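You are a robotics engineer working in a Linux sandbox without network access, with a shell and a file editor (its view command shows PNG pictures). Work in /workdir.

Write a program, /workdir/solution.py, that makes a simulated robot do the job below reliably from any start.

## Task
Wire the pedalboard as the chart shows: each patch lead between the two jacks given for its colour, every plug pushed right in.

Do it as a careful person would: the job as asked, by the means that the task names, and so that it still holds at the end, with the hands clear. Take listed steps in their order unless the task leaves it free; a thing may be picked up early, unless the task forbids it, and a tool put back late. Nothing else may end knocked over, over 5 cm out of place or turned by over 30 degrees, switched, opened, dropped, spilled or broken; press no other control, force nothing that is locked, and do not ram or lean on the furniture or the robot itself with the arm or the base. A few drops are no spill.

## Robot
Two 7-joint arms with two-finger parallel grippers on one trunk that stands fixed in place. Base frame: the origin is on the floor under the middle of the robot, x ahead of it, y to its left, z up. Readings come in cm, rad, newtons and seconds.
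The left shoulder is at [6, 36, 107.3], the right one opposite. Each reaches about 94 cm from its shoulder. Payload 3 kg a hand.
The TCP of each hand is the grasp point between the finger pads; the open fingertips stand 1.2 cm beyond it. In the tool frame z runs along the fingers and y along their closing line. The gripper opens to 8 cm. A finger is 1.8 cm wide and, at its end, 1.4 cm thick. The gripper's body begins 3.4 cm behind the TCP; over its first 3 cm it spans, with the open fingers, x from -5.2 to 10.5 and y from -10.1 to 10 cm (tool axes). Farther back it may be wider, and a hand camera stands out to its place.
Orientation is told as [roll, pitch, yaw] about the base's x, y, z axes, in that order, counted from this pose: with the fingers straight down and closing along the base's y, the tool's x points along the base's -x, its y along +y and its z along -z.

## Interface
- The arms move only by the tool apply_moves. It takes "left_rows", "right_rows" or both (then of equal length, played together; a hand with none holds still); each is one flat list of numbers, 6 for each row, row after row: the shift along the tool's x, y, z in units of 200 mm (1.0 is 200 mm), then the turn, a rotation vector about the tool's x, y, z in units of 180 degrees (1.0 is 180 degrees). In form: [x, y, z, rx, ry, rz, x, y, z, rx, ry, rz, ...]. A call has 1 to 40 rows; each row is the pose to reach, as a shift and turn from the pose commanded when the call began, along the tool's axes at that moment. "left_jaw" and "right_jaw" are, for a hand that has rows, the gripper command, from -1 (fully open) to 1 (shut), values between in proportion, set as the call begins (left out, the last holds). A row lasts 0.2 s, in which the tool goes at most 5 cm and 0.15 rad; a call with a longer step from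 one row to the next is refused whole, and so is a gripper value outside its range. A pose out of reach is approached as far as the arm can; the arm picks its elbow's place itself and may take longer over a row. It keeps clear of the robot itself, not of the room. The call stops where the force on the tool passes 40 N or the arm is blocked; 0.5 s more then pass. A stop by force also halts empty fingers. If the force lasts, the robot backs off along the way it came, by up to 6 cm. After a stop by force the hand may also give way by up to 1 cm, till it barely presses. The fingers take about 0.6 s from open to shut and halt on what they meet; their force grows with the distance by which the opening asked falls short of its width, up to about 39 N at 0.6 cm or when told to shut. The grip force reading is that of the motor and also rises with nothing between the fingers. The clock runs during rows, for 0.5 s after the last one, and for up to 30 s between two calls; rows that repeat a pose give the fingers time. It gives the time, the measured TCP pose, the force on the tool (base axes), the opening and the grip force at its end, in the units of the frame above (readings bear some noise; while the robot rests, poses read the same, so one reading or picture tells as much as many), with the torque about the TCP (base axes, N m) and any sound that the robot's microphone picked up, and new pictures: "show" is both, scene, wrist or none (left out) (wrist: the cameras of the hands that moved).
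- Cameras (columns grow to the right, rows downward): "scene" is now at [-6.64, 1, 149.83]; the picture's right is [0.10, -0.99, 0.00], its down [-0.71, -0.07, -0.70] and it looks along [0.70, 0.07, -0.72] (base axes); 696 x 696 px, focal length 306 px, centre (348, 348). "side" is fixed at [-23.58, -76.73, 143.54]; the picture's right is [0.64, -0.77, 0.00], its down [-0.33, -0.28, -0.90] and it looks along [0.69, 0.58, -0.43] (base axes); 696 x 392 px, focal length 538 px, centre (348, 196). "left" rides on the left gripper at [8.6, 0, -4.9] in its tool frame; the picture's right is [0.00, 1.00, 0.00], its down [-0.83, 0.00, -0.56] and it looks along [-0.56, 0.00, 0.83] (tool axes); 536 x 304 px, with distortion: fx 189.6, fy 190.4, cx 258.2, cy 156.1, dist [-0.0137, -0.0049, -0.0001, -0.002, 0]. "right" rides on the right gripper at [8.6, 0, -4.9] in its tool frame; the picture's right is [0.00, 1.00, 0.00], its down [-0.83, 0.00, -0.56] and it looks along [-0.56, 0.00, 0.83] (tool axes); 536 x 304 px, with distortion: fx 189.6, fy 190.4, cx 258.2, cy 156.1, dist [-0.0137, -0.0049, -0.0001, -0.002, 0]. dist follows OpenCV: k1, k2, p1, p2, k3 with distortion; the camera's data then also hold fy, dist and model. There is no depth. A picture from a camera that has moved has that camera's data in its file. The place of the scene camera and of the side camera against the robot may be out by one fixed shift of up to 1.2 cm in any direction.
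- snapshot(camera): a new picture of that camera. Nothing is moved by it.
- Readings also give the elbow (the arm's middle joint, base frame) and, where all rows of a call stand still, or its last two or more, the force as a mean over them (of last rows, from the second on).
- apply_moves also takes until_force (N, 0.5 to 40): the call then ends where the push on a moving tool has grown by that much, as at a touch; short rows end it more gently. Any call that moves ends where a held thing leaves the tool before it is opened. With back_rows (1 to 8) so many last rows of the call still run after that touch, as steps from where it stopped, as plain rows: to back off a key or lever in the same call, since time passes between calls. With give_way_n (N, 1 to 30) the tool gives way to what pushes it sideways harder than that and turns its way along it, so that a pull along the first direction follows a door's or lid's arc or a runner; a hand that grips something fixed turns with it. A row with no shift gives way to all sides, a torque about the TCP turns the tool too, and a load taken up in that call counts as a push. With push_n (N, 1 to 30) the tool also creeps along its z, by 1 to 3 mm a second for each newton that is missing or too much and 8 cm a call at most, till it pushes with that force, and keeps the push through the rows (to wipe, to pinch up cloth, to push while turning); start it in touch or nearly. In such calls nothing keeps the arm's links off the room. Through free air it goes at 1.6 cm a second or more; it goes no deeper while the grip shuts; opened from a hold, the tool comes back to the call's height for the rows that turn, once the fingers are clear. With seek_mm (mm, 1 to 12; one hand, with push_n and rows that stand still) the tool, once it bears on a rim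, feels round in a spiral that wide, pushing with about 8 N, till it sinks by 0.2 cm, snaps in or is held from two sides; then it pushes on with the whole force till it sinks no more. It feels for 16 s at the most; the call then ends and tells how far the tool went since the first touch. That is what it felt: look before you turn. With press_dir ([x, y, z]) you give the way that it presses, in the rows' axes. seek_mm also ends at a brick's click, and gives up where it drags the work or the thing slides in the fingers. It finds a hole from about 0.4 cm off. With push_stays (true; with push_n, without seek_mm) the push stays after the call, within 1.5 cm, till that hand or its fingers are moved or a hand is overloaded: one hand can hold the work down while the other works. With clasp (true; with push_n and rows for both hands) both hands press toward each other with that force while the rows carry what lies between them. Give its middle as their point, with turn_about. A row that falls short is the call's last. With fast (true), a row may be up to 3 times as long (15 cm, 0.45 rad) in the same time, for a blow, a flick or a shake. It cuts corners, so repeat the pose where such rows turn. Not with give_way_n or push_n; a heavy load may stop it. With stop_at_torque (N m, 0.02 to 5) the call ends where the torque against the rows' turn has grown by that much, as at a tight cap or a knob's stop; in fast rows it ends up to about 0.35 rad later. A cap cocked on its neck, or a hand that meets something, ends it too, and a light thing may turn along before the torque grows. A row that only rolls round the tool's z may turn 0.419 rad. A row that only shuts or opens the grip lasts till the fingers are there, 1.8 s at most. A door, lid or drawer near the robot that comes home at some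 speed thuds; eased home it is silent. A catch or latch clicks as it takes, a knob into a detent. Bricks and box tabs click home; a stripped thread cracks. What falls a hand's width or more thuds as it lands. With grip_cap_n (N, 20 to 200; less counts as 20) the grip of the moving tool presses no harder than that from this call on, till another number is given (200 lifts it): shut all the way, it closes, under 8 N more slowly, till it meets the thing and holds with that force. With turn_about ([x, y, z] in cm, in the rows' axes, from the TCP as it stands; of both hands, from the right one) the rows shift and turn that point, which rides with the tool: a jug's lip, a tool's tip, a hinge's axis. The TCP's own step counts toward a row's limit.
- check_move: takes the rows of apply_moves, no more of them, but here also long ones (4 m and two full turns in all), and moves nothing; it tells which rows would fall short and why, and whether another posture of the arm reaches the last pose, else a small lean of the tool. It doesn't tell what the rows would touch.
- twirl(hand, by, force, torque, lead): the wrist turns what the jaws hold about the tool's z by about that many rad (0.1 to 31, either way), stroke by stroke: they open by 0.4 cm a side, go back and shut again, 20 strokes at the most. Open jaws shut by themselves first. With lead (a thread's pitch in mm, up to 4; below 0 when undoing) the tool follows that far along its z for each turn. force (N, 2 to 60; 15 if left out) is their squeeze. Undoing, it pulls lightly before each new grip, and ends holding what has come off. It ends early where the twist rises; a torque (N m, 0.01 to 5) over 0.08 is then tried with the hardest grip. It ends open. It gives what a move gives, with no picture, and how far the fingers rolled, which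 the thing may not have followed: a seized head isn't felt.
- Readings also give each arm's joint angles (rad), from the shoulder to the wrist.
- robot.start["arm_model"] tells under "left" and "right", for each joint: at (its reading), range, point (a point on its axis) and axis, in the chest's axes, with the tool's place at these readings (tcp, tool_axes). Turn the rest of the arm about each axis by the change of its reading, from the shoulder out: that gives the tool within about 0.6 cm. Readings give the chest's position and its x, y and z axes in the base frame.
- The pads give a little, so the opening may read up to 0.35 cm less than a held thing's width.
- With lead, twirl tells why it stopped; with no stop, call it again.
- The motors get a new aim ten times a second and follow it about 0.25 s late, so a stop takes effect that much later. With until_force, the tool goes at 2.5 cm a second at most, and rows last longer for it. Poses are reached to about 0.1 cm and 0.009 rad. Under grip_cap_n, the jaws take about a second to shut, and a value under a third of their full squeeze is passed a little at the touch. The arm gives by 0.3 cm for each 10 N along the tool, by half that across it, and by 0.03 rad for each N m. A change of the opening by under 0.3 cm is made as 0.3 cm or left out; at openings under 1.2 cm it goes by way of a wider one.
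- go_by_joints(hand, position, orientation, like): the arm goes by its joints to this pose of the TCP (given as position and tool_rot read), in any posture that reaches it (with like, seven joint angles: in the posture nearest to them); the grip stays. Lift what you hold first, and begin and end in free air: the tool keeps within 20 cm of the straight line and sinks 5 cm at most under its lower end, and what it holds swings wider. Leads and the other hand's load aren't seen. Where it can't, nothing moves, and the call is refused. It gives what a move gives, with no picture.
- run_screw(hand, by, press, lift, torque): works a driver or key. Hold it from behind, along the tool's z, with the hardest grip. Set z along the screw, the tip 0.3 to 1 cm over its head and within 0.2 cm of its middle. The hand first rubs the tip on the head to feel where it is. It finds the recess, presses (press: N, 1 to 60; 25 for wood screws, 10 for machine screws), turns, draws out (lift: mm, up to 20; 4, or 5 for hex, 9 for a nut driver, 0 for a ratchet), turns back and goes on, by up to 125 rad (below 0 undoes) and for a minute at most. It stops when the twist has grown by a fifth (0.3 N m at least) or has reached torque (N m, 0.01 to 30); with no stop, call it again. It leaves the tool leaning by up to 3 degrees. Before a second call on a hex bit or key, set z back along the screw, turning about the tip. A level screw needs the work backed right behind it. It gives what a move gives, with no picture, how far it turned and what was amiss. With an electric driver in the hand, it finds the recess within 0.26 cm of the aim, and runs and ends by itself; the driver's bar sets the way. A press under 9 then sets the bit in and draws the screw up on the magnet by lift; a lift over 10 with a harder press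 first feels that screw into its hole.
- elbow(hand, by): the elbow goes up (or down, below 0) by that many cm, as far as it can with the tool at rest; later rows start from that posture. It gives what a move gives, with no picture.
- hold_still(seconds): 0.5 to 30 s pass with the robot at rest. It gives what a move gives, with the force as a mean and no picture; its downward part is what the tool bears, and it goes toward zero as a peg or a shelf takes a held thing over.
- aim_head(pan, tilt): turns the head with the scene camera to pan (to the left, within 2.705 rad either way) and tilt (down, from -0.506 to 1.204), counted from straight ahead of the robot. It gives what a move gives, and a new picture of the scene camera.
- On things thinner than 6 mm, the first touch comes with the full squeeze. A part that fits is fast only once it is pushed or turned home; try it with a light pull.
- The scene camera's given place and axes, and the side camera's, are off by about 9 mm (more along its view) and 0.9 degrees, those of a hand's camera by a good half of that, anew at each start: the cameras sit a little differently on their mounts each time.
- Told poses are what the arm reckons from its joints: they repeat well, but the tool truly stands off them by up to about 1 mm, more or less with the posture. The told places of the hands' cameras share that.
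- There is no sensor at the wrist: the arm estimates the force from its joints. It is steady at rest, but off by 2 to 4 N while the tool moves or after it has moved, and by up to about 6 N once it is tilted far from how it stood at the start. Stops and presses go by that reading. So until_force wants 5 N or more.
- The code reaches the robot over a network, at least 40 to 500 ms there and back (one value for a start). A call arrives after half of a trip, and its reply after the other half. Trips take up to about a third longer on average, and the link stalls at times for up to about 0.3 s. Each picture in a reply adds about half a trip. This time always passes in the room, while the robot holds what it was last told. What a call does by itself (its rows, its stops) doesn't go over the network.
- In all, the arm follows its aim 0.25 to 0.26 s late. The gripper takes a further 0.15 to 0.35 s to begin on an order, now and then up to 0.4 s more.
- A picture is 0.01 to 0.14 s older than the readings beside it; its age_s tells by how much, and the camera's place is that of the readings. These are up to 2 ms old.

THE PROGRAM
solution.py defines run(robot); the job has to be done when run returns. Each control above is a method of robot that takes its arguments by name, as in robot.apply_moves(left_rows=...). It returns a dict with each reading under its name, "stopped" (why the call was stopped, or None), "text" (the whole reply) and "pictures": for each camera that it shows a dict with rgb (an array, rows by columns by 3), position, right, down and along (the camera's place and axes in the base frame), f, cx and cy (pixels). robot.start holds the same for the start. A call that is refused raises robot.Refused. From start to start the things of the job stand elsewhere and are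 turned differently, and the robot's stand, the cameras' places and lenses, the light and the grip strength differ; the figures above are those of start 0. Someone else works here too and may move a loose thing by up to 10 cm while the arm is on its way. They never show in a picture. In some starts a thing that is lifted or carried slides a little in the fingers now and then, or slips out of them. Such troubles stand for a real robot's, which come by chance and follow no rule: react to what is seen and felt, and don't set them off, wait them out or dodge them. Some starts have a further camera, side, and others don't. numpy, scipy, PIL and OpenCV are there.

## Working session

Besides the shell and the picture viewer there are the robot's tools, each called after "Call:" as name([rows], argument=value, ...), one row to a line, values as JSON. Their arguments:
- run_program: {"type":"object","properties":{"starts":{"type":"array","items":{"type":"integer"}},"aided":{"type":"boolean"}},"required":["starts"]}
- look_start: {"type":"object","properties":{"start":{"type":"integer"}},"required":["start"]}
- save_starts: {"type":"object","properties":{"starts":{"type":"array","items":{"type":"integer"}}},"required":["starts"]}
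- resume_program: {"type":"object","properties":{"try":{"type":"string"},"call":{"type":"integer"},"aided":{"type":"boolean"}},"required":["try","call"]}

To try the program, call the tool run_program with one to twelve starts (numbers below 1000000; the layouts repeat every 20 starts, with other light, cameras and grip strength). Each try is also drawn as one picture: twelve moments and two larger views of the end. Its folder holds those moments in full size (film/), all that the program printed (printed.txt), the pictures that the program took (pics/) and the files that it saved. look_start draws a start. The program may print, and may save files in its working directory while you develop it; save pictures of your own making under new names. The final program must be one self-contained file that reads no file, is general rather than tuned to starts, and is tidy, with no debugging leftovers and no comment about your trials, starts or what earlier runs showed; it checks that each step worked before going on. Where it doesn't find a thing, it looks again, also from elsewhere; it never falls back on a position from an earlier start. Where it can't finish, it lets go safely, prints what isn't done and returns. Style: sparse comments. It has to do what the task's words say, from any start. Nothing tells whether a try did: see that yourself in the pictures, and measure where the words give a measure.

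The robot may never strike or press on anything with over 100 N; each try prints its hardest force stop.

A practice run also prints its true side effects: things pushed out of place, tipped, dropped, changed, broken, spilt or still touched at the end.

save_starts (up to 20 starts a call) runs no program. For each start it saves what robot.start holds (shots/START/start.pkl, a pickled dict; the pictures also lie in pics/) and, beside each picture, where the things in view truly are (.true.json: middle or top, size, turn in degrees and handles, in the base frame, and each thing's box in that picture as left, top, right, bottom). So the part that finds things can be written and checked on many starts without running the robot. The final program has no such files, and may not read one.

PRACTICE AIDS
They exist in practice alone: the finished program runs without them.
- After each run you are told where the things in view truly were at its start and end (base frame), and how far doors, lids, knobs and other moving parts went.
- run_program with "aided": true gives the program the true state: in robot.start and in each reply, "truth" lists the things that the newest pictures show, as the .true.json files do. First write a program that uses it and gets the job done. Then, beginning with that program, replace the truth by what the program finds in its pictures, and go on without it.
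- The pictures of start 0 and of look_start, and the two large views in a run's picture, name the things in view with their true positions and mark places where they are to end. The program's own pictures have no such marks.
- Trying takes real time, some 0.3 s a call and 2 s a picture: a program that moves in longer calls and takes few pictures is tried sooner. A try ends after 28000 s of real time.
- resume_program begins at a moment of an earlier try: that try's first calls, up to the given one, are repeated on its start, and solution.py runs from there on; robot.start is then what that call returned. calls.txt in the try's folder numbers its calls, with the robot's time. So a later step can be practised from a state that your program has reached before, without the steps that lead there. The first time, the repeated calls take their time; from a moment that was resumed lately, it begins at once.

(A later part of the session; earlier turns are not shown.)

```bash
cd /workdir && sed -n 420,860p solution.py
```

```text
        self.snapped = "snap" in str(reply.get("heard"))
        self.picture = (reply.get("pictures") or {}).get(self.side)

    def stretch(self, position, axes):
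        aside, behind = self.wrist
        x, y, z = np.transpose((position - self.shoulder) @ axes)
        return np.hypot(np.hypot(x, y) - aside, z + behind)

    def reaches(self, position, axes, spare=2.0):
        stretch = self.stretch(position, axes)
        return (FOLDED + spare < stretch) & (stretch < self.length - spare)

    def nearest(self, position, axes, freedom=(1, 1, 0)):
        """The position, moved toward or away from the shoulder till the arm reaches it."""
        pace = 0.02 if self.stretch(position, axes) > 2 * FOLDED else -0.02
        for _ in range(100):
            if self.reaches(position, axes):
                break
            position = position + pace * (self.shoulder - position) * freedom
        return position

    def posture(self, position, axes):
        """Joint angles for a pose with the elbow up, or None."""
        def residuals(joints):
            p, a = self.tool
            for (point, axis, zero), angle in zip(self.hinges[::-1], joints[::-1]):
                r = cv2.Rodrigues(axis * (angle - zero))[0]
                p, a = point + r @ (p - point), r @ a
            return np.r_[p - position, 30 * (a - axes).ravel(), 0.2 * joints[2], 0.1 * joints[4]]

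        if not self.reaches(position, axes, 0.5):
            return None
        wrist = position + self.wrist[1] * axes[:, 2] - self.shoulder
        bearing, yaw = np.arctan2(wrist[1], wrist[0]), np.arctan2(-axes[0, 1], axes[1, 1])
        sense = self.hinges[0][1][2]
        guess = np.clip([sense * bearing, 0.3, 0, 2.1, 0, 0.7, sense * (bearing - yaw)], *self.limits)
        fit = least_squares(residuals, guess, bounds=self.limits, ftol=1e-3, max_nfev=60)
        return fit.x if abs(fit.fun[:12]).max() < 0.1 else None

    def astray(self):
        """Whether the rows have let the arm drift far from the elbow-up posture."""
        joints = self.posture(self.position, self.axes)
        return joints is not None and abs(joints - self.joints).max() > 0.8

    def tool_points(self, points):
        return self.position + np.asarray(points) @ self.axes.T

    def view(self):
        if self.picture is None:
            self.play([(self.position, self.axes)], look=True)
        outer = self.width / 2 + 1.4
        return View(self.picture, self.mount, self.gain, self.tool_points([(0.9, -outer, 1.2), (0.9, outer, 1.2)]))

    def check_arrival(self, position):
        if self.stopped or np.linalg.norm(self.position - position) > 1.5:
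            raise Trouble(f"the {self.side} hand was held up ({self.stopped})")

    def go(self, position, axes):
        """Travel through free air by the joints, in stretches short enough to stay near the straight line."""
        start, first = self.position, self.axes
        swing = Rotation.from_matrix(first.T @ axes).as_rotvec()
        stretches = 1 + int(np.linalg.norm(position - start) / 45)
        for share in np.arange(1, stretches + 1) / stretches:
            p, a = start + share * (position - start), first @ Rotation.from_rotvec(share * swing).as_matrix()
            joints = self.posture(p, a)
            if joints is None and share < 1:
                continue
            if joints is None:
                raise Trouble(f"the {self.side} hand does not reach {np.round(p)}")
            orientation = Rotation.from_matrix(a @ FINGERS_DOWN).as_euler("xyz")
            try:
                self.read(self.robot.go_by_joints(hand=self.side, position=p.tolist(),
                                                  orientation=orientation.tolist(), like=joints.tolist()))
            except self.robot.Refused:
                self.move((p, a))
            self.check_arrival(p)

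    def play(self, poses, opening=None, look=False, **options):
        """Run through poses, one a row. Rows add to the last command, so they also undo its error."""
        for first in range(0, len(poses), 40):
            rows = [np.r_[(p - self.position) @ self.axes / 20,
                          Rotation.from_matrix(self.axes.T @ a).as_rotvec() / np.pi]
                    for p, a in poses[first:first + 40]]
            call = {self.side + "_rows": np.ravel(rows).tolist(), **options}
            if opening is not None:
                call[self.side + "_jaw"] = 1 - opening / 4
            if look and first + 40 >= len(poses):
                call["show"] = "wrist"
            try:
                self.read(self.robot.apply_moves(**call))
            except self.robot.Refused as refusal:
                raise Trouble(f"a move of the {self.side} hand was refused ({refusal})") from refusal
            if self.stopped:
                break

    def move(self, *stations, step=4.4, rest=0, **options):
        """Go through (position, axes) stations, starting and ending gently; step is cm a row at most."""
        stations = [(self.position, self.axes), *stations]
        turns = [Rotation.from_matrix(a.T @ b).as_rotvec() for (_, a), (_, b) in zip(stations, stations[1:])]
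        shifts = np.diff([p for p, _ in stations], axis=0)
        rows = np.maximum(np.linalg.norm(shifts, axis=1) / step, np.linalg.norm(turns, axis=1) / 0.14) + 1e-6
        marks = np.r_[0, np.cumsum(rows)]
        ramp = min(3, int(marks[-1] / 2))
        pace = np.convolve(np.ones(int(np.ceil(marks[-1]))), np.ones(ramp + 1))
        poses = []
        for at in np.interp(np.cumsum(pace) / pace.sum() * marks[-1], marks, np.arange(len(marks))):
            k = min(int(at), len(turns) - 1)
            position, axes = stations[k]
            part = Rotation.from_rotvec((at - k) * turns[k]).as_matrix()
            poses.append((position + (at - k) * shifts[k], axes @ part))
        self.play(poses + poses[-1:] * (rest + options.get("look", 0)), **options)

    def shift(self, by, **options):
        self.move((self.position + by, self.axes), **options)

    def grip(self, opening, **options):
        """Set the fingers, and give them time till they rest."""
        for _ in range(3):
            before = self.width
            self.play([(self.position, self.axes)] * 5, opening, **options)
            there = self.width < 1.45 if opening == 0 else abs(self.width - opening) < 0.35
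            if there or abs(self.width - before) < 0.05:
                return


TILT = 15
HOLD = np.array([0.25, 0.0, -0.77])  # a held plug's middle from the TCP, along and above its heading
HOME_DEPTH = -PLUG_SHOULDER - HOLD[0]  # TCP from the pedal's front when the plug is right in
STIFFNESS = 30.0  # N/cm
HAND = np.vstack([grid(np.linspace(-3.4, 3.4, 5), np.linspace(-10.1, 10, 21), (-3.4, -5)),
                  grid((-5.2,), np.linspace(-6, 6, 7), (-3.4, -5)),
                  grid((6, 8, 10.5), (-2.5, 0, 2.5), (-3.4, -5))])
SKEWS, ROLLS = (0, 10, -10, 20, -20, 30, -30, 38, -38), (0, 4, -4, 7, -7)
TWIST = (8.4, 0, -8.4, 0) * 4
SEATED, FLUSH = 0.35, 0.2  # the widest gap that may show behind a plug that was heard to snap in, or that wasn't

# Hand heights over the boards at which a lead's lower plug clears the pedals and at which it grazes the boards.
HANG, GRAZE = 49, (43.5, 41)
HANG_TILT, HANG_LEAD = 45, 9.0
# Laying that plug down: the hand's way back, share of the way to the jack, height and tilt.
LAY = ((7, 0, 34, 32), (11, 0, 26, 22), (11, 0.15, 18, 15), (11, 0.5, 16, 15))

Hold = namedtuple("Hold", "colour tilt drop")


def heading(yaw):
    return turn("z", yaw)[:, 0]


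class Job:
    def __init__(self, robot):
        self.robot = robot
        self.arms = [Arm(robot, "left"), Arm(robot, "right")]
        self.pedals = self.bench = self.chart = None
        self.wiring, self.labels = {}, {}
        self.loose = {colour: [] for colour in LEADS}
        self.plugged = {}
        self.doubts = set()  # jacks whose plug may not be right in
        self.let_downs = []  # places where a plug was expected but not got

    @property
    def level(self):
        """Height of the axis of a plug that lies on the boards."""
        return self.pedals[2] - JACK_HEIGHT + PLUG_RADIUS

    # Getting about

    def travel(self, arm, position, axes, **options):
        """Go to a pose by way of a height that clears the pedals, with the other arm out of the way."""
        for other in self.arms:
            if other is not arm:
                self.park(other)
        self.cross(arm, position, axes, **options)

    def cross(self, arm, position, axes, **options):
        clear = 0 if self.pedals is None else self.pedals[2] + 8.5
        astray = arm.astray()
        if arm.position[2] < clear + 6 * astray - 0.5:
            arm.move((np.r_[arm.position[:2], clear + 6 * astray], arm.axes), step=3)
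        if astray:
            arm.go(arm.position, arm.axes)
        arm.go(arm.nearest(np.r_[position[:2], max(position[2], clear)], axes), axes)
        arm.move((position, axes), **options)
        arm.check_arrival(position)

    def park(self, arm, **options):
        if np.linalg.norm(arm.position - arm.home) > 2:
            self.cross(arm, arm.home, attitude(0), **options)

    def look(self, arm, position, axes):
        """A view from this pose, or from as near to it as the arm reaches."""
        self.travel(arm, arm.nearest(position, axes), axes, look=True)
        return arm.view()

    def nearer_first(self, point):
        return sorted(self.arms, key=lambda arm: np.linalg.norm(arm.shoulder - point[:3]))

    # Finding things

    def survey(self, offset):
        """Find the pedals, the chart and the leads, and calibrate both hand cameras on the way."""
        album = {arm: [arm.view()] for arm in self.arms}
        for arm in self.arms:
            self.cross(arm, arm.home + offset, attitude(0), opening=8, rest=3, look=True)
            album[arm].append(arm.view())
        self.glance(offset[1] / 15)
        first, second = self.nearer_first(self.pedals)
        side = np.sign(local(self.pedals, second.shoulder)[1])
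        tours = {first: ((-17, 0, 20, 0), (-6, -12, 9, 15), (-15, 0, 11, 15), (-6, 12, 9, 15)),
                 second: ((-17, 22, 17, 0), (-7, 19, 9, 15), (-12, 28, 10, 15))}
        for arm, tour in tours.items():
            views = [self.look(arm, place(self.pedals, (x, y * side, z)) + offset, attitude(tilt, self.pedals[3]))
                     for x, y, z, tilt in tour]
            album[arm] += views
            if arm is second:
                sheet, leads = self.chart_view(arm, 0), self.table_view(arm, place(self.chart, (-17, 0, 0)), 18)
                album[arm] += [sheet, leads]
            self.calibrate(arm, album[arm], views, arm is first)
        self.bench = self.pedals.copy()
        self.read_wiring([self.corrected(second, sheet)])
        for colour in LEADS:
            self.spot(self.corrected(second, leads), colour, place(self.chart, (-17, 0, 0)), (16, 26))
        ends = [self.lane_of(plug) for plugs in self.loose.values() for plug in plugs]
        nearest = min(ends, key=abs, default=-30)
        self.seam = (nearest + np.sign(nearest) * 24) / 2
        self.extent = min(ends + [-22]), max(ends + [22])

    def glance(self, askew):
        """Find the pedals and the chart roughly with the head camera."""
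        for pan, tilt in ((0, 0.72), (0.45, 0.7), (-0.45, 0.7), (0, 0.5), (0, 0.95)):
            reply = self.robot.aim_head(pan=pan + askew, tilt=tilt)
            picture = reply["pictures"]["scene"]
            view = View(picture, gain=white_balance([picture]))
            score, pedals = find_row(view, PEDAL_MODEL, (65, 0, 80), (30, 55), np.arange(68, 94, 3.0), span(16, 8), 0.8)
            chart_score, chart, _ = find_chart(view, pedals[:3] * (1, 0, 1) + (20, 0, 15), (25, 60), span(24, 4),
                                               pedals[3], [place(pedals, box((-2, 14), (-26, 26), (-4, 4)))])
            if score > 0.4 and chart_score > 0.25:
                self.pedals, self.chart = pedals, chart
                return
        raise Trouble("the pedalboard and the chart were not found")

    @staticmethod
    def corrected(arm, view):
        return View(view.picture, arm.mount, arm.gain, view.fingers)

    def calibrate(self, arm, album, views, with_pedals):
        """Fit the camera's mount to the finger pads and the jacks, and with it the pedalboard's pose."""
        for tilt in (-25, 45, None):
            pads = arm.tool_points([PAD * (1, -1, 1), PAD])
            picture = arm.view().picture
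            pixels = find_pads([view.picture for view in album], View(picture).project(pads))
            if pixels is not None:
                break
            if tilt is None:
                raise Trouble(f"the {arm.side} camera does not show its fingers")
            album.append(self.look(arm, place(self.pedals, (-8, 0, 25)), attitude(tilt)))
        arm.gain = white_balance([view.picture for view in album])
        spread = np.r_[[0.5] * 3, [0.007] * 3]
        arm.mount, _ = fit_pose(lambda m: View(picture, m).project(pads) - pixels, np.zeros(6), spread)
        if with_pedals:
            _, self.pedals = find_row(self.corrected(arm, views[0]), PEDAL_MODEL, self.pedals[:3], (8, 8),
                                      self.pedals[2] + span(5, 1), self.pedals[3] + span(4, 4), 0.5)
        for reach in (1.1, 0.5):
            sights = [(view.picture, sight_jacks(self.corrected(arm, view), self.pedals, range(len(JACKS)), reach))
                      for view in views]
            sights = [(p, *map(np.array, zip(*pairs))) for p, pairs in sights if pairs]

            def residuals(x):
                return np.vstack([View(picture, x[:6]).project(pads) - pixels] +
                                 [View(p, x[:6]).project(place(x[6:], at)) - seen for p, at, seen in sights])

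            x, good = fit_pose(residuals, np.r_[np.zeros(6), self.pedals],
                               np.r_[spread, np.array([2, 2, 2, 4]) * (1 if with_pedals else 0.004)])
            if good.sum() < 9:
                raise Trouble("the jacks were not found")
            arm.mount = x[:6]
            if with_pedals:
                self.pedals = x[6:]
        if with_pedals:
            for k, jack in enumerate(JACKS):
                at = place(self.pedals, jack + LABEL)
                view = min((self.corrected(arm, view) for view in views), key=lambda v: np.linalg.norm(v.eye - at))
                self.labels[k] = face_patch(view, view.rgb.sum(2), self.pedals, jack + LABEL, LABEL_SIZE)[1]

    def pedal_bulk(self):
        parts = [box((-0.3, 12), (-24, 24), (-JACK_HEIGHT, 2.8)), box((2, 12), (-23, 23), (0, 4.1))]
        parts += [JACKS[k] + box((-4.2, 0), (-0.9, 0.9), (-0.9, 0.9)) for k in self.plugged]
        return [place(self.pedals, part) for part in parts]

    def chart_view(self, arm, aside):
        return self.look(arm, place(self.chart, (-21, aside, 16)), attitude(28, self.chart[3]))

    def read_wiring(self, views):
        for aside in (0, 0, 7, -7):
            view = views.pop() if views else self.chart_view(self.nearer_first(self.chart)[0], aside)
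            for yaw in self.chart[3] + np.array([0, 7, -7, 14, -14]):
                score, chart, wiring = find_chart(view, self.chart[:3], (12, 12), span(9, 1.5), yaw, self.pedal_bulk())
                if score > 0.3 and wiring:
                    self.chart, self.wiring = chart, wiring
                    return
        raise Trouble("the chart could not be read")

    def track(self, view):
        """Update the pedalboard's pose from a close view; False if it is not where it was."""
        pose = self.pedals
        free = [k for k in range(len(JACKS)) if k not in self.plugged]
        for reach in (1.2, 0.4):
            pairs = sight_jacks(view, pose, free, reach, self.labels)
            if len(pairs) < 4:
                return False
            at, seen = map(np.array, zip(*pairs))
            x, good = fit_pose(lambda x: view.project(place(np.insert(x, 2, pose[2]), at)) - seen,
                               pose[[0, 1, 3]], np.array([1.0, 1.0, 1.5]))
            pose = np.insert(x, 2, pose[2])
        agree = colours_agree(view, pose)
        if good.sum() < 4 or np.ptp(at[good, 1]) < 5 or not agree:
            return False
        self.pedals = pose
        return True

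    def face(self, arm, k, aside):
        """Look at the pedals from above jack k and measure where they are."""
        for attempt in range(4):
            view = self.look(arm, place(self.pedals, JACKS[k] + (-6, aside * (-1) ** attempt, 8.5)),
                             attitude(TILT, self.pedals[3]))
            if self.track(view):
                return view
            view = self.look(arm, place(self.pedals, JACKS[k] * 0.6 + (-8, 0, 19)), attitude(0, self.pedals[3]))
            score, pose = find_row(view, PEDAL_MODEL, self.pedals[:3], (14, 14), self.pedals[2:3],
                                   self.pedals[3] + span(24, 6), 0.5)
            if score > 0.3:
                self.pedals = pose
        raise Trouble("the pedalboard is out of sight")

    def table_view(self, arm, point, height=13.0):
        point = np.r_[point[:2], self.level + height]
        return self.look(arm, point + (7.5 - 0.62 * height) * heading(self.bench_yaw), attitude(0, self.bench_yaw))

    @property
    def bench_yaw(self):
        return (self.pedals if self.bench is None else self.bench)[3]

    def hidden(self):
        return self.pedal_bulk() + [place(self.chart, CHART_BULK)]

    def missing(self, colour):
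        return [k for k in self.wiring[colour] if k not in self.plugged]

    def believable(self, plug):
        on_boards = -15 < local(self.bench, plug[:3])[0] < 10
        return on_boards and sum(np.linalg.norm(plug[:3] - other[:3]) < 1.5 for other in self.let_downs) < 2

    def spot(self, view, colour, point, reach=(14, 24), forget=True):
        """Update a lead's loose plugs from a view; gives those that it shows."""
        found = find_plugs(view, colour, np.r_[point[:2], self.level], reach, self.hidden())
        found = [(score, pose) for score, pose in found if score > 0.37 and self.believable(pose)]
        ranked = list(found)
        for plug in self.loose[colour]:
            ends = place(plug, [(-2, 0, 0), (2, 0, 0)])
            in_sight = view.shows(ends, 15).all() and view.clear_of_fingers(ends).all()
            gone = forget and in_sight and (abs(plug[:2] - point[:2]) < np.minimum(reach, 14)).all()
            if not gone and not any(np.linalg.norm(plug[:3] - pose[:3]) < 1.5 for _, pose in found):
                ranked.append((0.53, plug))
        held = sum(arm.hold is not None and arm.hold.colour == colour for arm in self.arms)
        ranked.sort(key=lambda pair: -pair[0])
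        self.loose[colour] = [plug for _, plug in ranked[:len(self.missing(colour)) - held]]
        return [pose for _, pose in found]

    def hunt(self, colour):
        """Look for a lead's loose plugs where they should be, then all along the boards, till there is a plan."""
        plan = self.plan(colour)
        known = [plug[:3] for plug in sorted(self.loose[colour], key=lambda plug: not plan or plug is not plan[1])]
        known = known or [place(self.chart, (-17, 0, 0))]
        ends = local(self.bench, place(self.chart, [(0, -21, 0), (0, 21, 0)]))[:, 1]
        sweep = [place(self.bench, (-4, y, 0)) for y in np.arange(min(*ends, -24), max(*ends, 24) + 14, 14)]
        sightings = 0
        for n, point in enumerate(known + sorted(sweep, key=lambda p: np.linalg.norm(p - known[0]))):
            arm = plan[0] if plan and n < len(known) else self.viewer(point)
            view = self.table_view(arm, point, 13 if n < len(known) else 17)
            found = self.spot(view, colour, point)
            for other in self.others(colour)[1]:
                if any(np.linalg.norm(a[:3] - b[:3]) < 12 for a in self.loose[other] for b in found):
                    self.spot(view, other, point, forget=False)
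            plan = self.plan(colour)
            sightings += len(found) >= len(self.missing(colour))
            if sightings > 1 or plan and any(plug is plan[1] for plug in found):
                break
        return plan

    def viewer(self, point):
        """The arm to look at a point with: one that is out already, if it gets there."""
        above = np.r_[point[:2], self.level + 13]
        able = [arm for arm in self.nearer_first(point) if arm.reaches(above, attitude(0))]
        out = [arm for arm in able if np.linalg.norm(arm.position - arm.home) > 2]
        return (out + able + self.nearer_first(point))[0]

    # Planning

    def room(self, lanes, done, waiting):
        """Free width beside each lane in front of the pedals, given the leads that are in or still wait."""
        spans = [(self.seam, self.seam)]
        for colour in done:
            ys = [self.lane_of(self.jack(k)) for k in self.wiring[colour]]
            spans.append((min(ys) - 2, max(ys) + 2))
        for colour in waiting:
            if self.loose[colour]:
                ys = [self.lane_of(plug) for plug in self.loose[colour]]
                spans.append((min(ys) - 1, max(ys) + 1))
        return np.min([np.maximum(low - lanes, lanes - high) for low, high in spans], 0)

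    def lanes(self):
        return np.arange(self.extent[0], self.extent[1], 0.5)

    def lane_of(self, point):
        return local(self.bench, point[:3])[1]

    def jack(self, k):
        return place(self.pedals, JACKS[k])

    def at_lane(self, lane, back=9.2):
        """Where a plug lies in a lane, this far before the pedals."""
        front = min(0, local(self.bench, self.pedals[:3])[0])
        return place(self.bench, np.stack(np.broadcast_arrays(front - back, lane, self.level - self.bench[2]), -1))

    def hang_pose(self, point, height):
        return point + HANG_LEAD * heading(self.bench[3]) + height * UP, attitude(HANG_TILT, self.bench[3])

    def landing(self, k, done, waiting, arm=None):
        """Merit and lane of the best place for the loose plug while its mate goes into jack k."""
        lanes = self.lanes()
        apart = abs(lanes - self.lane_of(self.jack(k)))
        merit = np.minimum(self.room(lanes, done, waiting), 7) - 0.1 * abs(apart - 12)
        merit -= 2 * np.maximum(0, 10 - apart) + 2 * np.maximum(0, apart - 20)
        if arm:
            merit -= 30 * ~arm.reaches(*self.hang_pose(self.at_lane(lanes), HANG))
        return merit.max(), lanes[merit.argmax()]

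    def resting_place(self, arm, taker):
        """The nearest clear place for the held plug where the taker can grasp it and its cable stays slack."""
        colour, (depth, lane, _) = arm.hold.colour, local(self.bench, arm.position)
        backs, lanes = grid(8 - np.arange(max(8 + depth, 1)), self.lanes()).T
```

```bash
cd /workdir && sed -n 860,1300p solution.py
```

```text
        backs, lanes = grid(8 - np.arange(max(8 + depth, 1)), self.lanes()).T
        points, axes = self.at_lane(lanes, backs), attitude(TILT, self.bench[3])
        merit = np.minimum(self.room(lanes, *self.others(colour)), 2.7)
        merit -= 0.15 * np.linalg.norm((points - arm.position)[:, :2], axis=1)
        merit -= 30 * ~(arm.reaches(points + UP, axes) & taker.reaches(points + UP, axes, 3.5))
        for mate in self.loose[colour]:
            aside = np.sign(lane - self.lane_of(mate)) * (lanes - self.lane_of(mate))
            merit -= 2 * np.maximum(0, (3 if local(self.bench, mate[:3])[0] > 3 else 8) - aside)
            merit -= 2 * np.maximum(0, np.linalg.norm(points - mate[:3], axis=1) - 24)
        for k in set(self.wiring[colour]) & set(self.plugged):
            merit -= 2 * np.maximum(0, abs(np.linalg.norm(points - self.jack(k), axis=1) - 18) - 6)
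        points = points[np.argsort(-merit)]
        return next((p for p in points if self.clearance(p - HOLD[2] * UP, axes, 2.1) > 0.1), points[0])

    def order(self):
        def merit(leads):
            return sum(max(self.landing(k, leads[:n], leads[n + 1:])[0] for k in self.wiring[colour])
                       for n, colour in enumerate(leads))

        def distance(colour):
            return min((np.linalg.norm(plug[:3] - self.pedals[:3]) for plug in self.loose[colour]), default=100)

        return max(itertools.permutations(sorted(LEADS, key=distance)), key=lambda leads: round(merit(leads)))

    def others(self, colour):
        """The other leads that are in, and those that are not."""
        done = [c for c in LEADS if c != colour and c in self.plugged.values()]
        return done, [c for c in LEADS if c != colour and self.missing(c)]

    def clearance(self, position, axes, opening, plug=None):
        """How far the hand stays from the pedals, the chart and the other plugs."""
        fingers = grid((-0.9, 0, 0.9), np.outer((-1, 1), opening / 2 + np.array([0, 0.7, 1.4])).ravel(), (1.2, 0.2))
        points = position + np.vstack([HAND, fingers]) @ axes.T
        blocks = [(self.pedals, (0, -22.6, -5), (12, 22.6, 2.6)), (self.pedals, (2, -22, 0), (12, 22, 4.1)),
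                  (self.pedals, (0, -24, -5), (12, 24, -2))]
        blocks += [(self.pedals, JACKS[k] - (5, 0.7, 0.7), JACKS[k] + 0.7) for k in self.plugged]
        blocks += [(other, (-2.2, -0.68, -0.7), (PLUG_TIP, 0.68, 0.7)) for plugs in self.loose.values()
                   for other in plugs if plug is None or np.linalg.norm(other[:3] - plug[:3]) > 1.2]
        gaps = [np.maximum(low - local(pose, points), local(pose, points) - high).max(1) for pose, low, high in blocks]
        sheet = local(self.chart, points)
        gaps.append(np.maximum((sheet @ turn("y", CHART_LEAN - 90))[:, 2] - 0.7, abs(sheet[:, 1]) - 21))
        return np.min(gaps)

    def grasp_for(self, arm, plug):
        """The straightest free grasp of a lying plug, as (position, axes, opening, skew), or None."""
        options = []
        for skew, roll, spare in itertools.product(SKEWS, ROLLS, (0, 0.8)):
            yaw, slant = plug[3] + skew, np.radians(abs(skew))
            opening = 2 * PLUG_RADIUS / np.cos(slant) + 1.8 * np.tan(slant) + 0.7 + spare
            axes = attitude(TILT, yaw, roll)
            position = plug[:3] - axes @ attitude(TILT).T @ HOLD + abs(roll) * 0.025 * UP
            if abs(wrap(yaw)) < 125 and arm.reaches(position, axes, 1):
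                gap = self.clearance(position, axes, opening, plug)
                merit = min(gap, 0.7) + 0.3 * spare * (gap > 0.5) - (skew / 45) ** 2 - abs(roll / 8.5) ** 3
                options += [(merit, (position, axes, opening, abs(skew)))] if gap > 0 else []
        best = (grasp for _, grasp in sorted(options, key=lambda option: -option[0])[:6])
        return next((grasp for grasp in best if arm.posture(*grasp[:2]) is not None), None)

    def at_jack(self, k, depth, tilt=TILT, drop=-HOLD[2]):
        return place(self.pedals, JACKS[k] + (depth, 0, drop)), attitude(tilt, self.pedals[3])

    def serves(self, arm, k):
        return arm.reaches(*self.at_jack(k, HOME_DEPTH), spare=3)

    def lies_ready(self, plug, k):
        """Whether a plug can be left where it is while its mate goes into jack k."""
        x, y, _ = local(self.pedals, plug[:3]) - JACKS[k]
        return -12.5 < x < -4 and 6 < abs(y) < 23 and any(self.grasp_for(arm, plug) for arm in self.arms)

    def plan(self, colour):
        """The best arm, plug and jack to go on with; None if there is no grasp."""
        jacks = self.missing(colour)
        plans = []
        for arm, plug in itertools.product(self.arms, self.loose[colour]):
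            grasp = self.grasp_for(arm, plug)
            for k in jacks if grasp else ():
                merit = 0.1 * -grasp[3] - 0.01 * np.linalg.norm(plug[:3] - arm.shoulder)
                if self.serves(arm, k):
                    merit += 6 + (len(jacks) == 2) * self.landing(k, *self.others(colour), arm)[0]
                else:
                    merit -= 0.03 * np.linalg.norm(plug[:3] - self.jack(k))
                plans.append((merit, (arm, plug, k)))
        return max(plans, key=lambda plan: plan[0])[1] if plans else None

    # Handling

    def close_on(self, arm, colour, position, axes, opening):
        """Come down round a plug and grip it."""
        arm.move((position + 1.9 * UP, axes), step=1.5, opening=opening)
        arm.move((position, axes), step=0.45, until_force=7)
        if arm.position[2] > position[2] + 0.35:
            arm.shift(5 * UP)
            raise Trouble(f"something lies beside the {colour} plug")
        arm.grip(0)
        if not 1.1 < arm.width < 1.42:
            self.release(arm, opening)
            raise Trouble(f"the {colour} plug was not caught")

    def pick(self, arm, colour, plug):
        self.let_downs.append(plug)
        for attempt in range(5):
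            grasp = self.grasp_for(arm, plug)
            if grasp is None:
                raise Trouble(f"the {colour} plug cannot be grasped where it lies")
            position, axes, opening, _ = grasp
            off = np.linalg.norm(arm.position - position - 4 * UP)
            if attempt and off < 0.7 and abs(arm.width - opening) < 0.5 and np.trace(axes.T @ arm.axes) > 2.97:
                break
            if off > 4:
                self.travel(arm, position + 4 * UP, axes, step=3, opening=opening, look=True)
            else:
                arm.move((position + 4 * UP, axes), step=2, rest=2, opening=opening, look=True)
            score, seen = fit_plug(arm.view(), colour, plug, self.hidden(), 1.5)
            if score < 0.45:
                self.spot(arm.view(), colour, plug)
                raise Trouble(f"the {colour} plug is not where it was")
            self.loose[colour] = [seen if other is plug else other for other in self.loose[colour]]
            plug = seen
        self.close_on(arm, colour, position, axes, opening)
        self.loose[colour] = [other for other in self.loose[colour] if other is not plug]
        self.let_downs = []
        arm.hold = Hold(colour, np.degrees(np.arcsin(-arm.axes[2, 0])), arm.position[2] - self.level)

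    def regrip(self, arm, k, gap):
        """Take hold of the plug in jack k again, coming from above."""
        colour = self.plugged[k]
        position, axes = self.at_jack(k, HOME_DEPTH - max(gap or 0, 0))
        arm.move((position + 4 * UP, axes), step=2, rest=2, opening=2.2)
        self.close_on(arm, colour, position, axes, 2.2)
        arm.hold = Hold(colour, TILT, arm.position[2] - self.pedals[2])

    def release(self, arm, opening):
        arm.grip(opening)
        arm.hold = None
        arm.shift(3.5 * UP, step=1.5)

    def check_hold(self, arm):
        colour = arm.hold.colour
        if arm.width < 0.15:
            arm.hold = None
            self.loose[colour].append(np.r_[arm.position[:2], self.level, 0])
        if arm.width < 1.1:
            raise Trouble(f"the {colour} plug slipped out")

    def put_down(self, arm, taker):
        """Lay the held plug down; one that was just picked up stays low, so that its cable can't flip over."""
        hold, yaw = arm.hold, self.bench[3]
        point = self.resting_place(arm, taker)
        position, axes = point - HOLD[0] * heading(yaw) + hold.drop * UP, attitude(hold.tilt, yaw)
        if arm.position[2] < self.level + 2 and abs(self.lane_of(arm.position)) > 30:
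            corner = position + (self.lane_of(arm.position) - self.lane_of(position)) * heading(yaw + 90)
            arm.move((arm.position + 2 * UP, arm.axes), (corner + 2 * UP, arm.axes), (position + 2 * UP, axes), step=1)
        else:
            self.travel(arm, position + 2 * UP, axes, step=3)
        arm.move((position + 0.05 * UP, axes), step=0.45, until_force=7)
        self.loose[hold.colour].append(np.r_[point, yaw])
        arm.grip(2.4)
        arm.shift(1.4 * UP, step=0.7)
        self.release(arm, 8)

    def swing_over(self, arm, k):
        """Lift the lead till its other plug hangs free, and lay that down beside jack k, tip ahead."""
        colour, yaw = arm.hold.colour, self.bench[3]
        _, lane = self.landing(k, *self.others(colour), arm)
        spot = self.at_lane(lane)
        mate = np.r_[(self.loose[colour] or [arm.position])[0][:2], self.level]
        axes = attitude(HANG_TILT, yaw)
        arm.move((np.r_[arm.position[:2], max(arm.position[2], self.level + 10)], arm.axes), step=3)
        aloft = self.hang_pose(spot, HANG)[0] - 4 * heading(yaw)
        drawn_back = arm.nearest(aloft + (self.lane_of(mate) - lane) * heading(yaw + 90), axes, (1, 0.2, 0))
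        lift_off = (GRAZE[0] + 0.5 - HANG) * UP
        for point in (mate + 28 * UP - 3 * heading(yaw), drawn_back + lift_off - 4 * UP):
            arm.go(arm.nearest(point, axes, (1, 0.2, 0)), axes)
            self.check_hold(arm)
        arm.move((drawn_back + lift_off, axes), step=0.2)
        arm.move((drawn_back, axes), step=1.2)
        self.check_hold(arm)
        self.loose[colour] = [np.r_[spot, yaw]]
        arm.go(aloft, axes)
        arm.move((aloft + lift_off, axes), self.hang_pose(spot, GRAZE[0]), step=0.7)
        arm.move(self.hang_pose(spot, GRAZE[1]), step=0.08)
        self.check_hold(arm)
        across = (self.lane_of(self.jack(k)) - lane) * heading(yaw + 90)
        arm.move(*[(self.hang_pose(spot, height)[0] - back * heading(yaw) + share * across, attitude(tilt, yaw))
                   for back, share, height, tilt in LAY], step=1.8, look=True)
        self.check_hold(arm)
        self.spot(arm.view(), colour, spot)

    def insert(self, arm, k):
        hold = arm.hold
        mates = self.loose[hold.colour] + [self.jack(j) for j in self.wiring[hold.colour] if j != k]
        self.face(arm, k, np.copysign(3.5, self.lane_of(self.jack(k)) - self.lane_of(mates[0])))
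        self.check_hold(arm)
        clear = HOME_DEPTH - PLUG_TIP + PLUG_SHOULDER

        def pose(depth):
            return self.at_jack(k, depth, hold.tilt, hold.drop + 0.04)

        position, axes = pose(clear - 2)
        arm.move((position + 3 * UP, axes), (position, axes), step=2.5)
        arm.move(pose(clear - 1.2), step=0.5)
        arm.move(pose(clear - 0.6), step=0.4)
        self.check_hold(arm)
        rest = arm.force
        arm.move(pose(HOME_DEPTH + 0.3), step=0.2, until_force=8)
        self.plugged[k] = hold.colour
        self.doubts.add(k)
        snapped = self.drive_home(arm, rest)
        if not snapped and self.gap(arm) > 1.5:
            self.pull_out(arm, k)
            raise Trouble(f"the {hold.colour} plug did not go into its jack")
        self.release(arm, 2.2)
        self.secure(arm, k, snapped)

    def gap(self, arm):
        return HOME_DEPTH - local(self.pedals, arm.position)[0]

    def twist(self, arm, advance):
        """Work the held plug to and fro about its axis, which lets it slide with little force on the pedalboard."""
        ahead, axis = heading(self.pedals[3]), arm.position - arm.hold.drop * UP
        poses = []
        for n, angle in enumerate(TWIST, 1):
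            twist = Rotation.from_rotvec(np.radians(angle) * ahead).as_matrix()
            poses.append((axis + twist @ (arm.position - axis) + advance * n / len(TWIST) * ahead, twist @ arm.axes))
        arm.play(poses)

    def drive_home(self, arm, rest):
        """Twist the plug in till it snaps or goes no farther; gives whether it snapped."""
        ahead, snapped, gaps = heading(self.pedals[3]), arm.snapped, [self.gap(arm)]

        def push():
            return (rest - arm.force) @ ahead

        while not snapped and gaps[-1] > -1.0 and len(gaps) < 17:
            if len(gaps) > 2 and gaps[-1] > 2.2 or len(gaps) > 4 and gaps[-4] - gaps[-1] < 0.12:
                break
            self.twist(arm, np.clip(0.3 + (8 - push()) / STIFFNESS, 0.05, 0.55))
            snapped = arm.snapped
            gaps.append(self.gap(arm))
        if snapped:
            self.twist(arm, np.clip((13 - push()) / STIFFNESS, 0.05, 0.35))
        arm.shift(-max(push() - 2, 0) / STIFFNESS * ahead)
        return snapped

    def pull_out(self, arm, k):
        ahead, rest = heading(self.pedals[3]), arm.force
        for _ in range(20):
            if self.gap(arm) > PLUG_TIP - PLUG_SHOULDER or arm.width < 1.1:
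                break
            self.twist(arm, -np.clip(0.35 + (8 - (arm.force - rest) @ ahead) / STIFFNESS, 0.1, 0.6))
        if arm.width < 1.1:
            self.release(arm, 2.2)
            raise Trouble(f"the {self.plugged[k]} plug does not come out")
        del self.plugged[k]
        arm.shift(-2.5 * ahead, step=0.5, until_force=12)

    def seat(self, arm, k):
        """How far the plug stands out of jack k; None if that can't be seen."""
        for aside in (2, -4):
            view = self.face(arm, k, aside)
            gap = sight_seat(view, self.pedals, k, self.plugged[k])
            if gap is not None:
                return gap
            if sight_jacks(view, self.pedals, [k], 0.3):
                raise Trouble(f"the {self.plugged.pop(k)} plug is not in its jack")
        return None

    def secure(self, arm, k, snapped):
        """Check that the plug in jack k is right in, and push it again if it is not."""
        for attempt in range(4):
            gap = self.seat(arm, k)
            if (gap is None or gap < SEATED) if snapped else (attempt and gap is not None and gap < FLUSH):
                self.doubts.discard(k)
                return
            self.doubts.add(k)
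            if attempt < 3:
                self.regrip(arm, k, gap)
                snapped = self.drive_home(arm, arm.force)
                self.release(arm, 2.2)

    # The job

    def server(self, k):
        return max(self.nearer_first(self.jack(k)), key=lambda arm: self.serves(arm, k))

    def step(self, colour):
        """Get one of the lead's loose plugs into its jack, or nearer to it; False if none can be taken."""
        plan = self.hunt(colour)
        seated = [k for k in self.wiring[colour] if k in self.plugged]
        if plan:
            arm, plug, k = plan
            self.pick(arm, colour, plug)
        elif seated:
            print(f"the loose {colour} plug cannot be taken; starting that lead anew")
            arm, k = self.server(seated[0]), seated[0]
            self.regrip(arm, k, self.seat(arm, k))
            self.pull_out(arm, k)
            self.loose[colour], self.let_downs = [], []
        else:
            self.let_downs = []
            return False
        if not self.serves(arm, k):
            self.put_down(arm, self.server(k))
            return True
        for _ in range(3):
            if len(self.missing(colour)) == 1 or any(self.lies_ready(mate, k) for mate in self.loose[colour]):
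                break
            self.swing_over(arm, k)
        self.insert(arm, k)
        return True

    def wire(self, colour):
        for _ in range(10):
            try:
                if not self.missing(colour) or not self.step(colour):
                    return
            except Trouble as trouble:
                print(trouble)
                self.let_go()

    def inspect(self):
        """Look at every plug once more, and push in what has come loose."""
        for group in np.array_split(np.arange(len(JACKS)), 3):
            arm = self.server(group[1])
            view = self.face(arm, group[1], 0)
            gaps = {k: sight_seat(view, self.pedals, k, self.plugged[k]) for k in group.tolist() if k in self.plugged}
            for k, gap in gaps.items():
                if gap is None or gap >= SEATED or k in self.doubts:
                    self.secure(self.server(k), k, k not in self.doubts)

    def let_go(self):
        for arm in self.arms:
            try:
                if arm.hold and self.gap(arm) < 2.2 and abs(arm.position[2] - self.pedals[2] - 0.8) < 0.6:
                    self.release(arm, 2.2)
                elif arm.hold:
                    self.put_down(arm, arm)
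            except Trouble as trouble:
                print(trouble)

    def withdraw(self):
        self.let_go()
        for arm in self.arms:
            try:
                if arm.width < 1.5:
                    self.release(arm, 3)
                self.park(arm)
            except Trouble as trouble:
                print(trouble)

    def undone(self):
        if not self.wiring:
            return list(LEADS)
        return [c for c in LEADS if self.missing(c) or self.doubts & set(self.wiring[c])]

    def work(self):
        for offset in ((0, 0, 0), (-2, 3, 2), (-1, -3, 1)):
            try:
                self.survey(np.array(offset))
                break
            except Trouble as trouble:
                print(trouble)
        else:
            return
        order = self.order()
        for _ in range(3):
            for colour in order:
                self.wire(colour)
            try:
                self.inspect()
                if not self.undone():
                    return
            except Trouble as trouble:
                print(trouble)
                self.let_go()


def run(robot):
    job = Job(robot)
    try:
        job.work()
    finally:
        job.withdraw()
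    undone = job.undone()
    print(f"Not done: the {', '.join(undone)} lead(s)." if undone else "All five leads are plugged in.")
```

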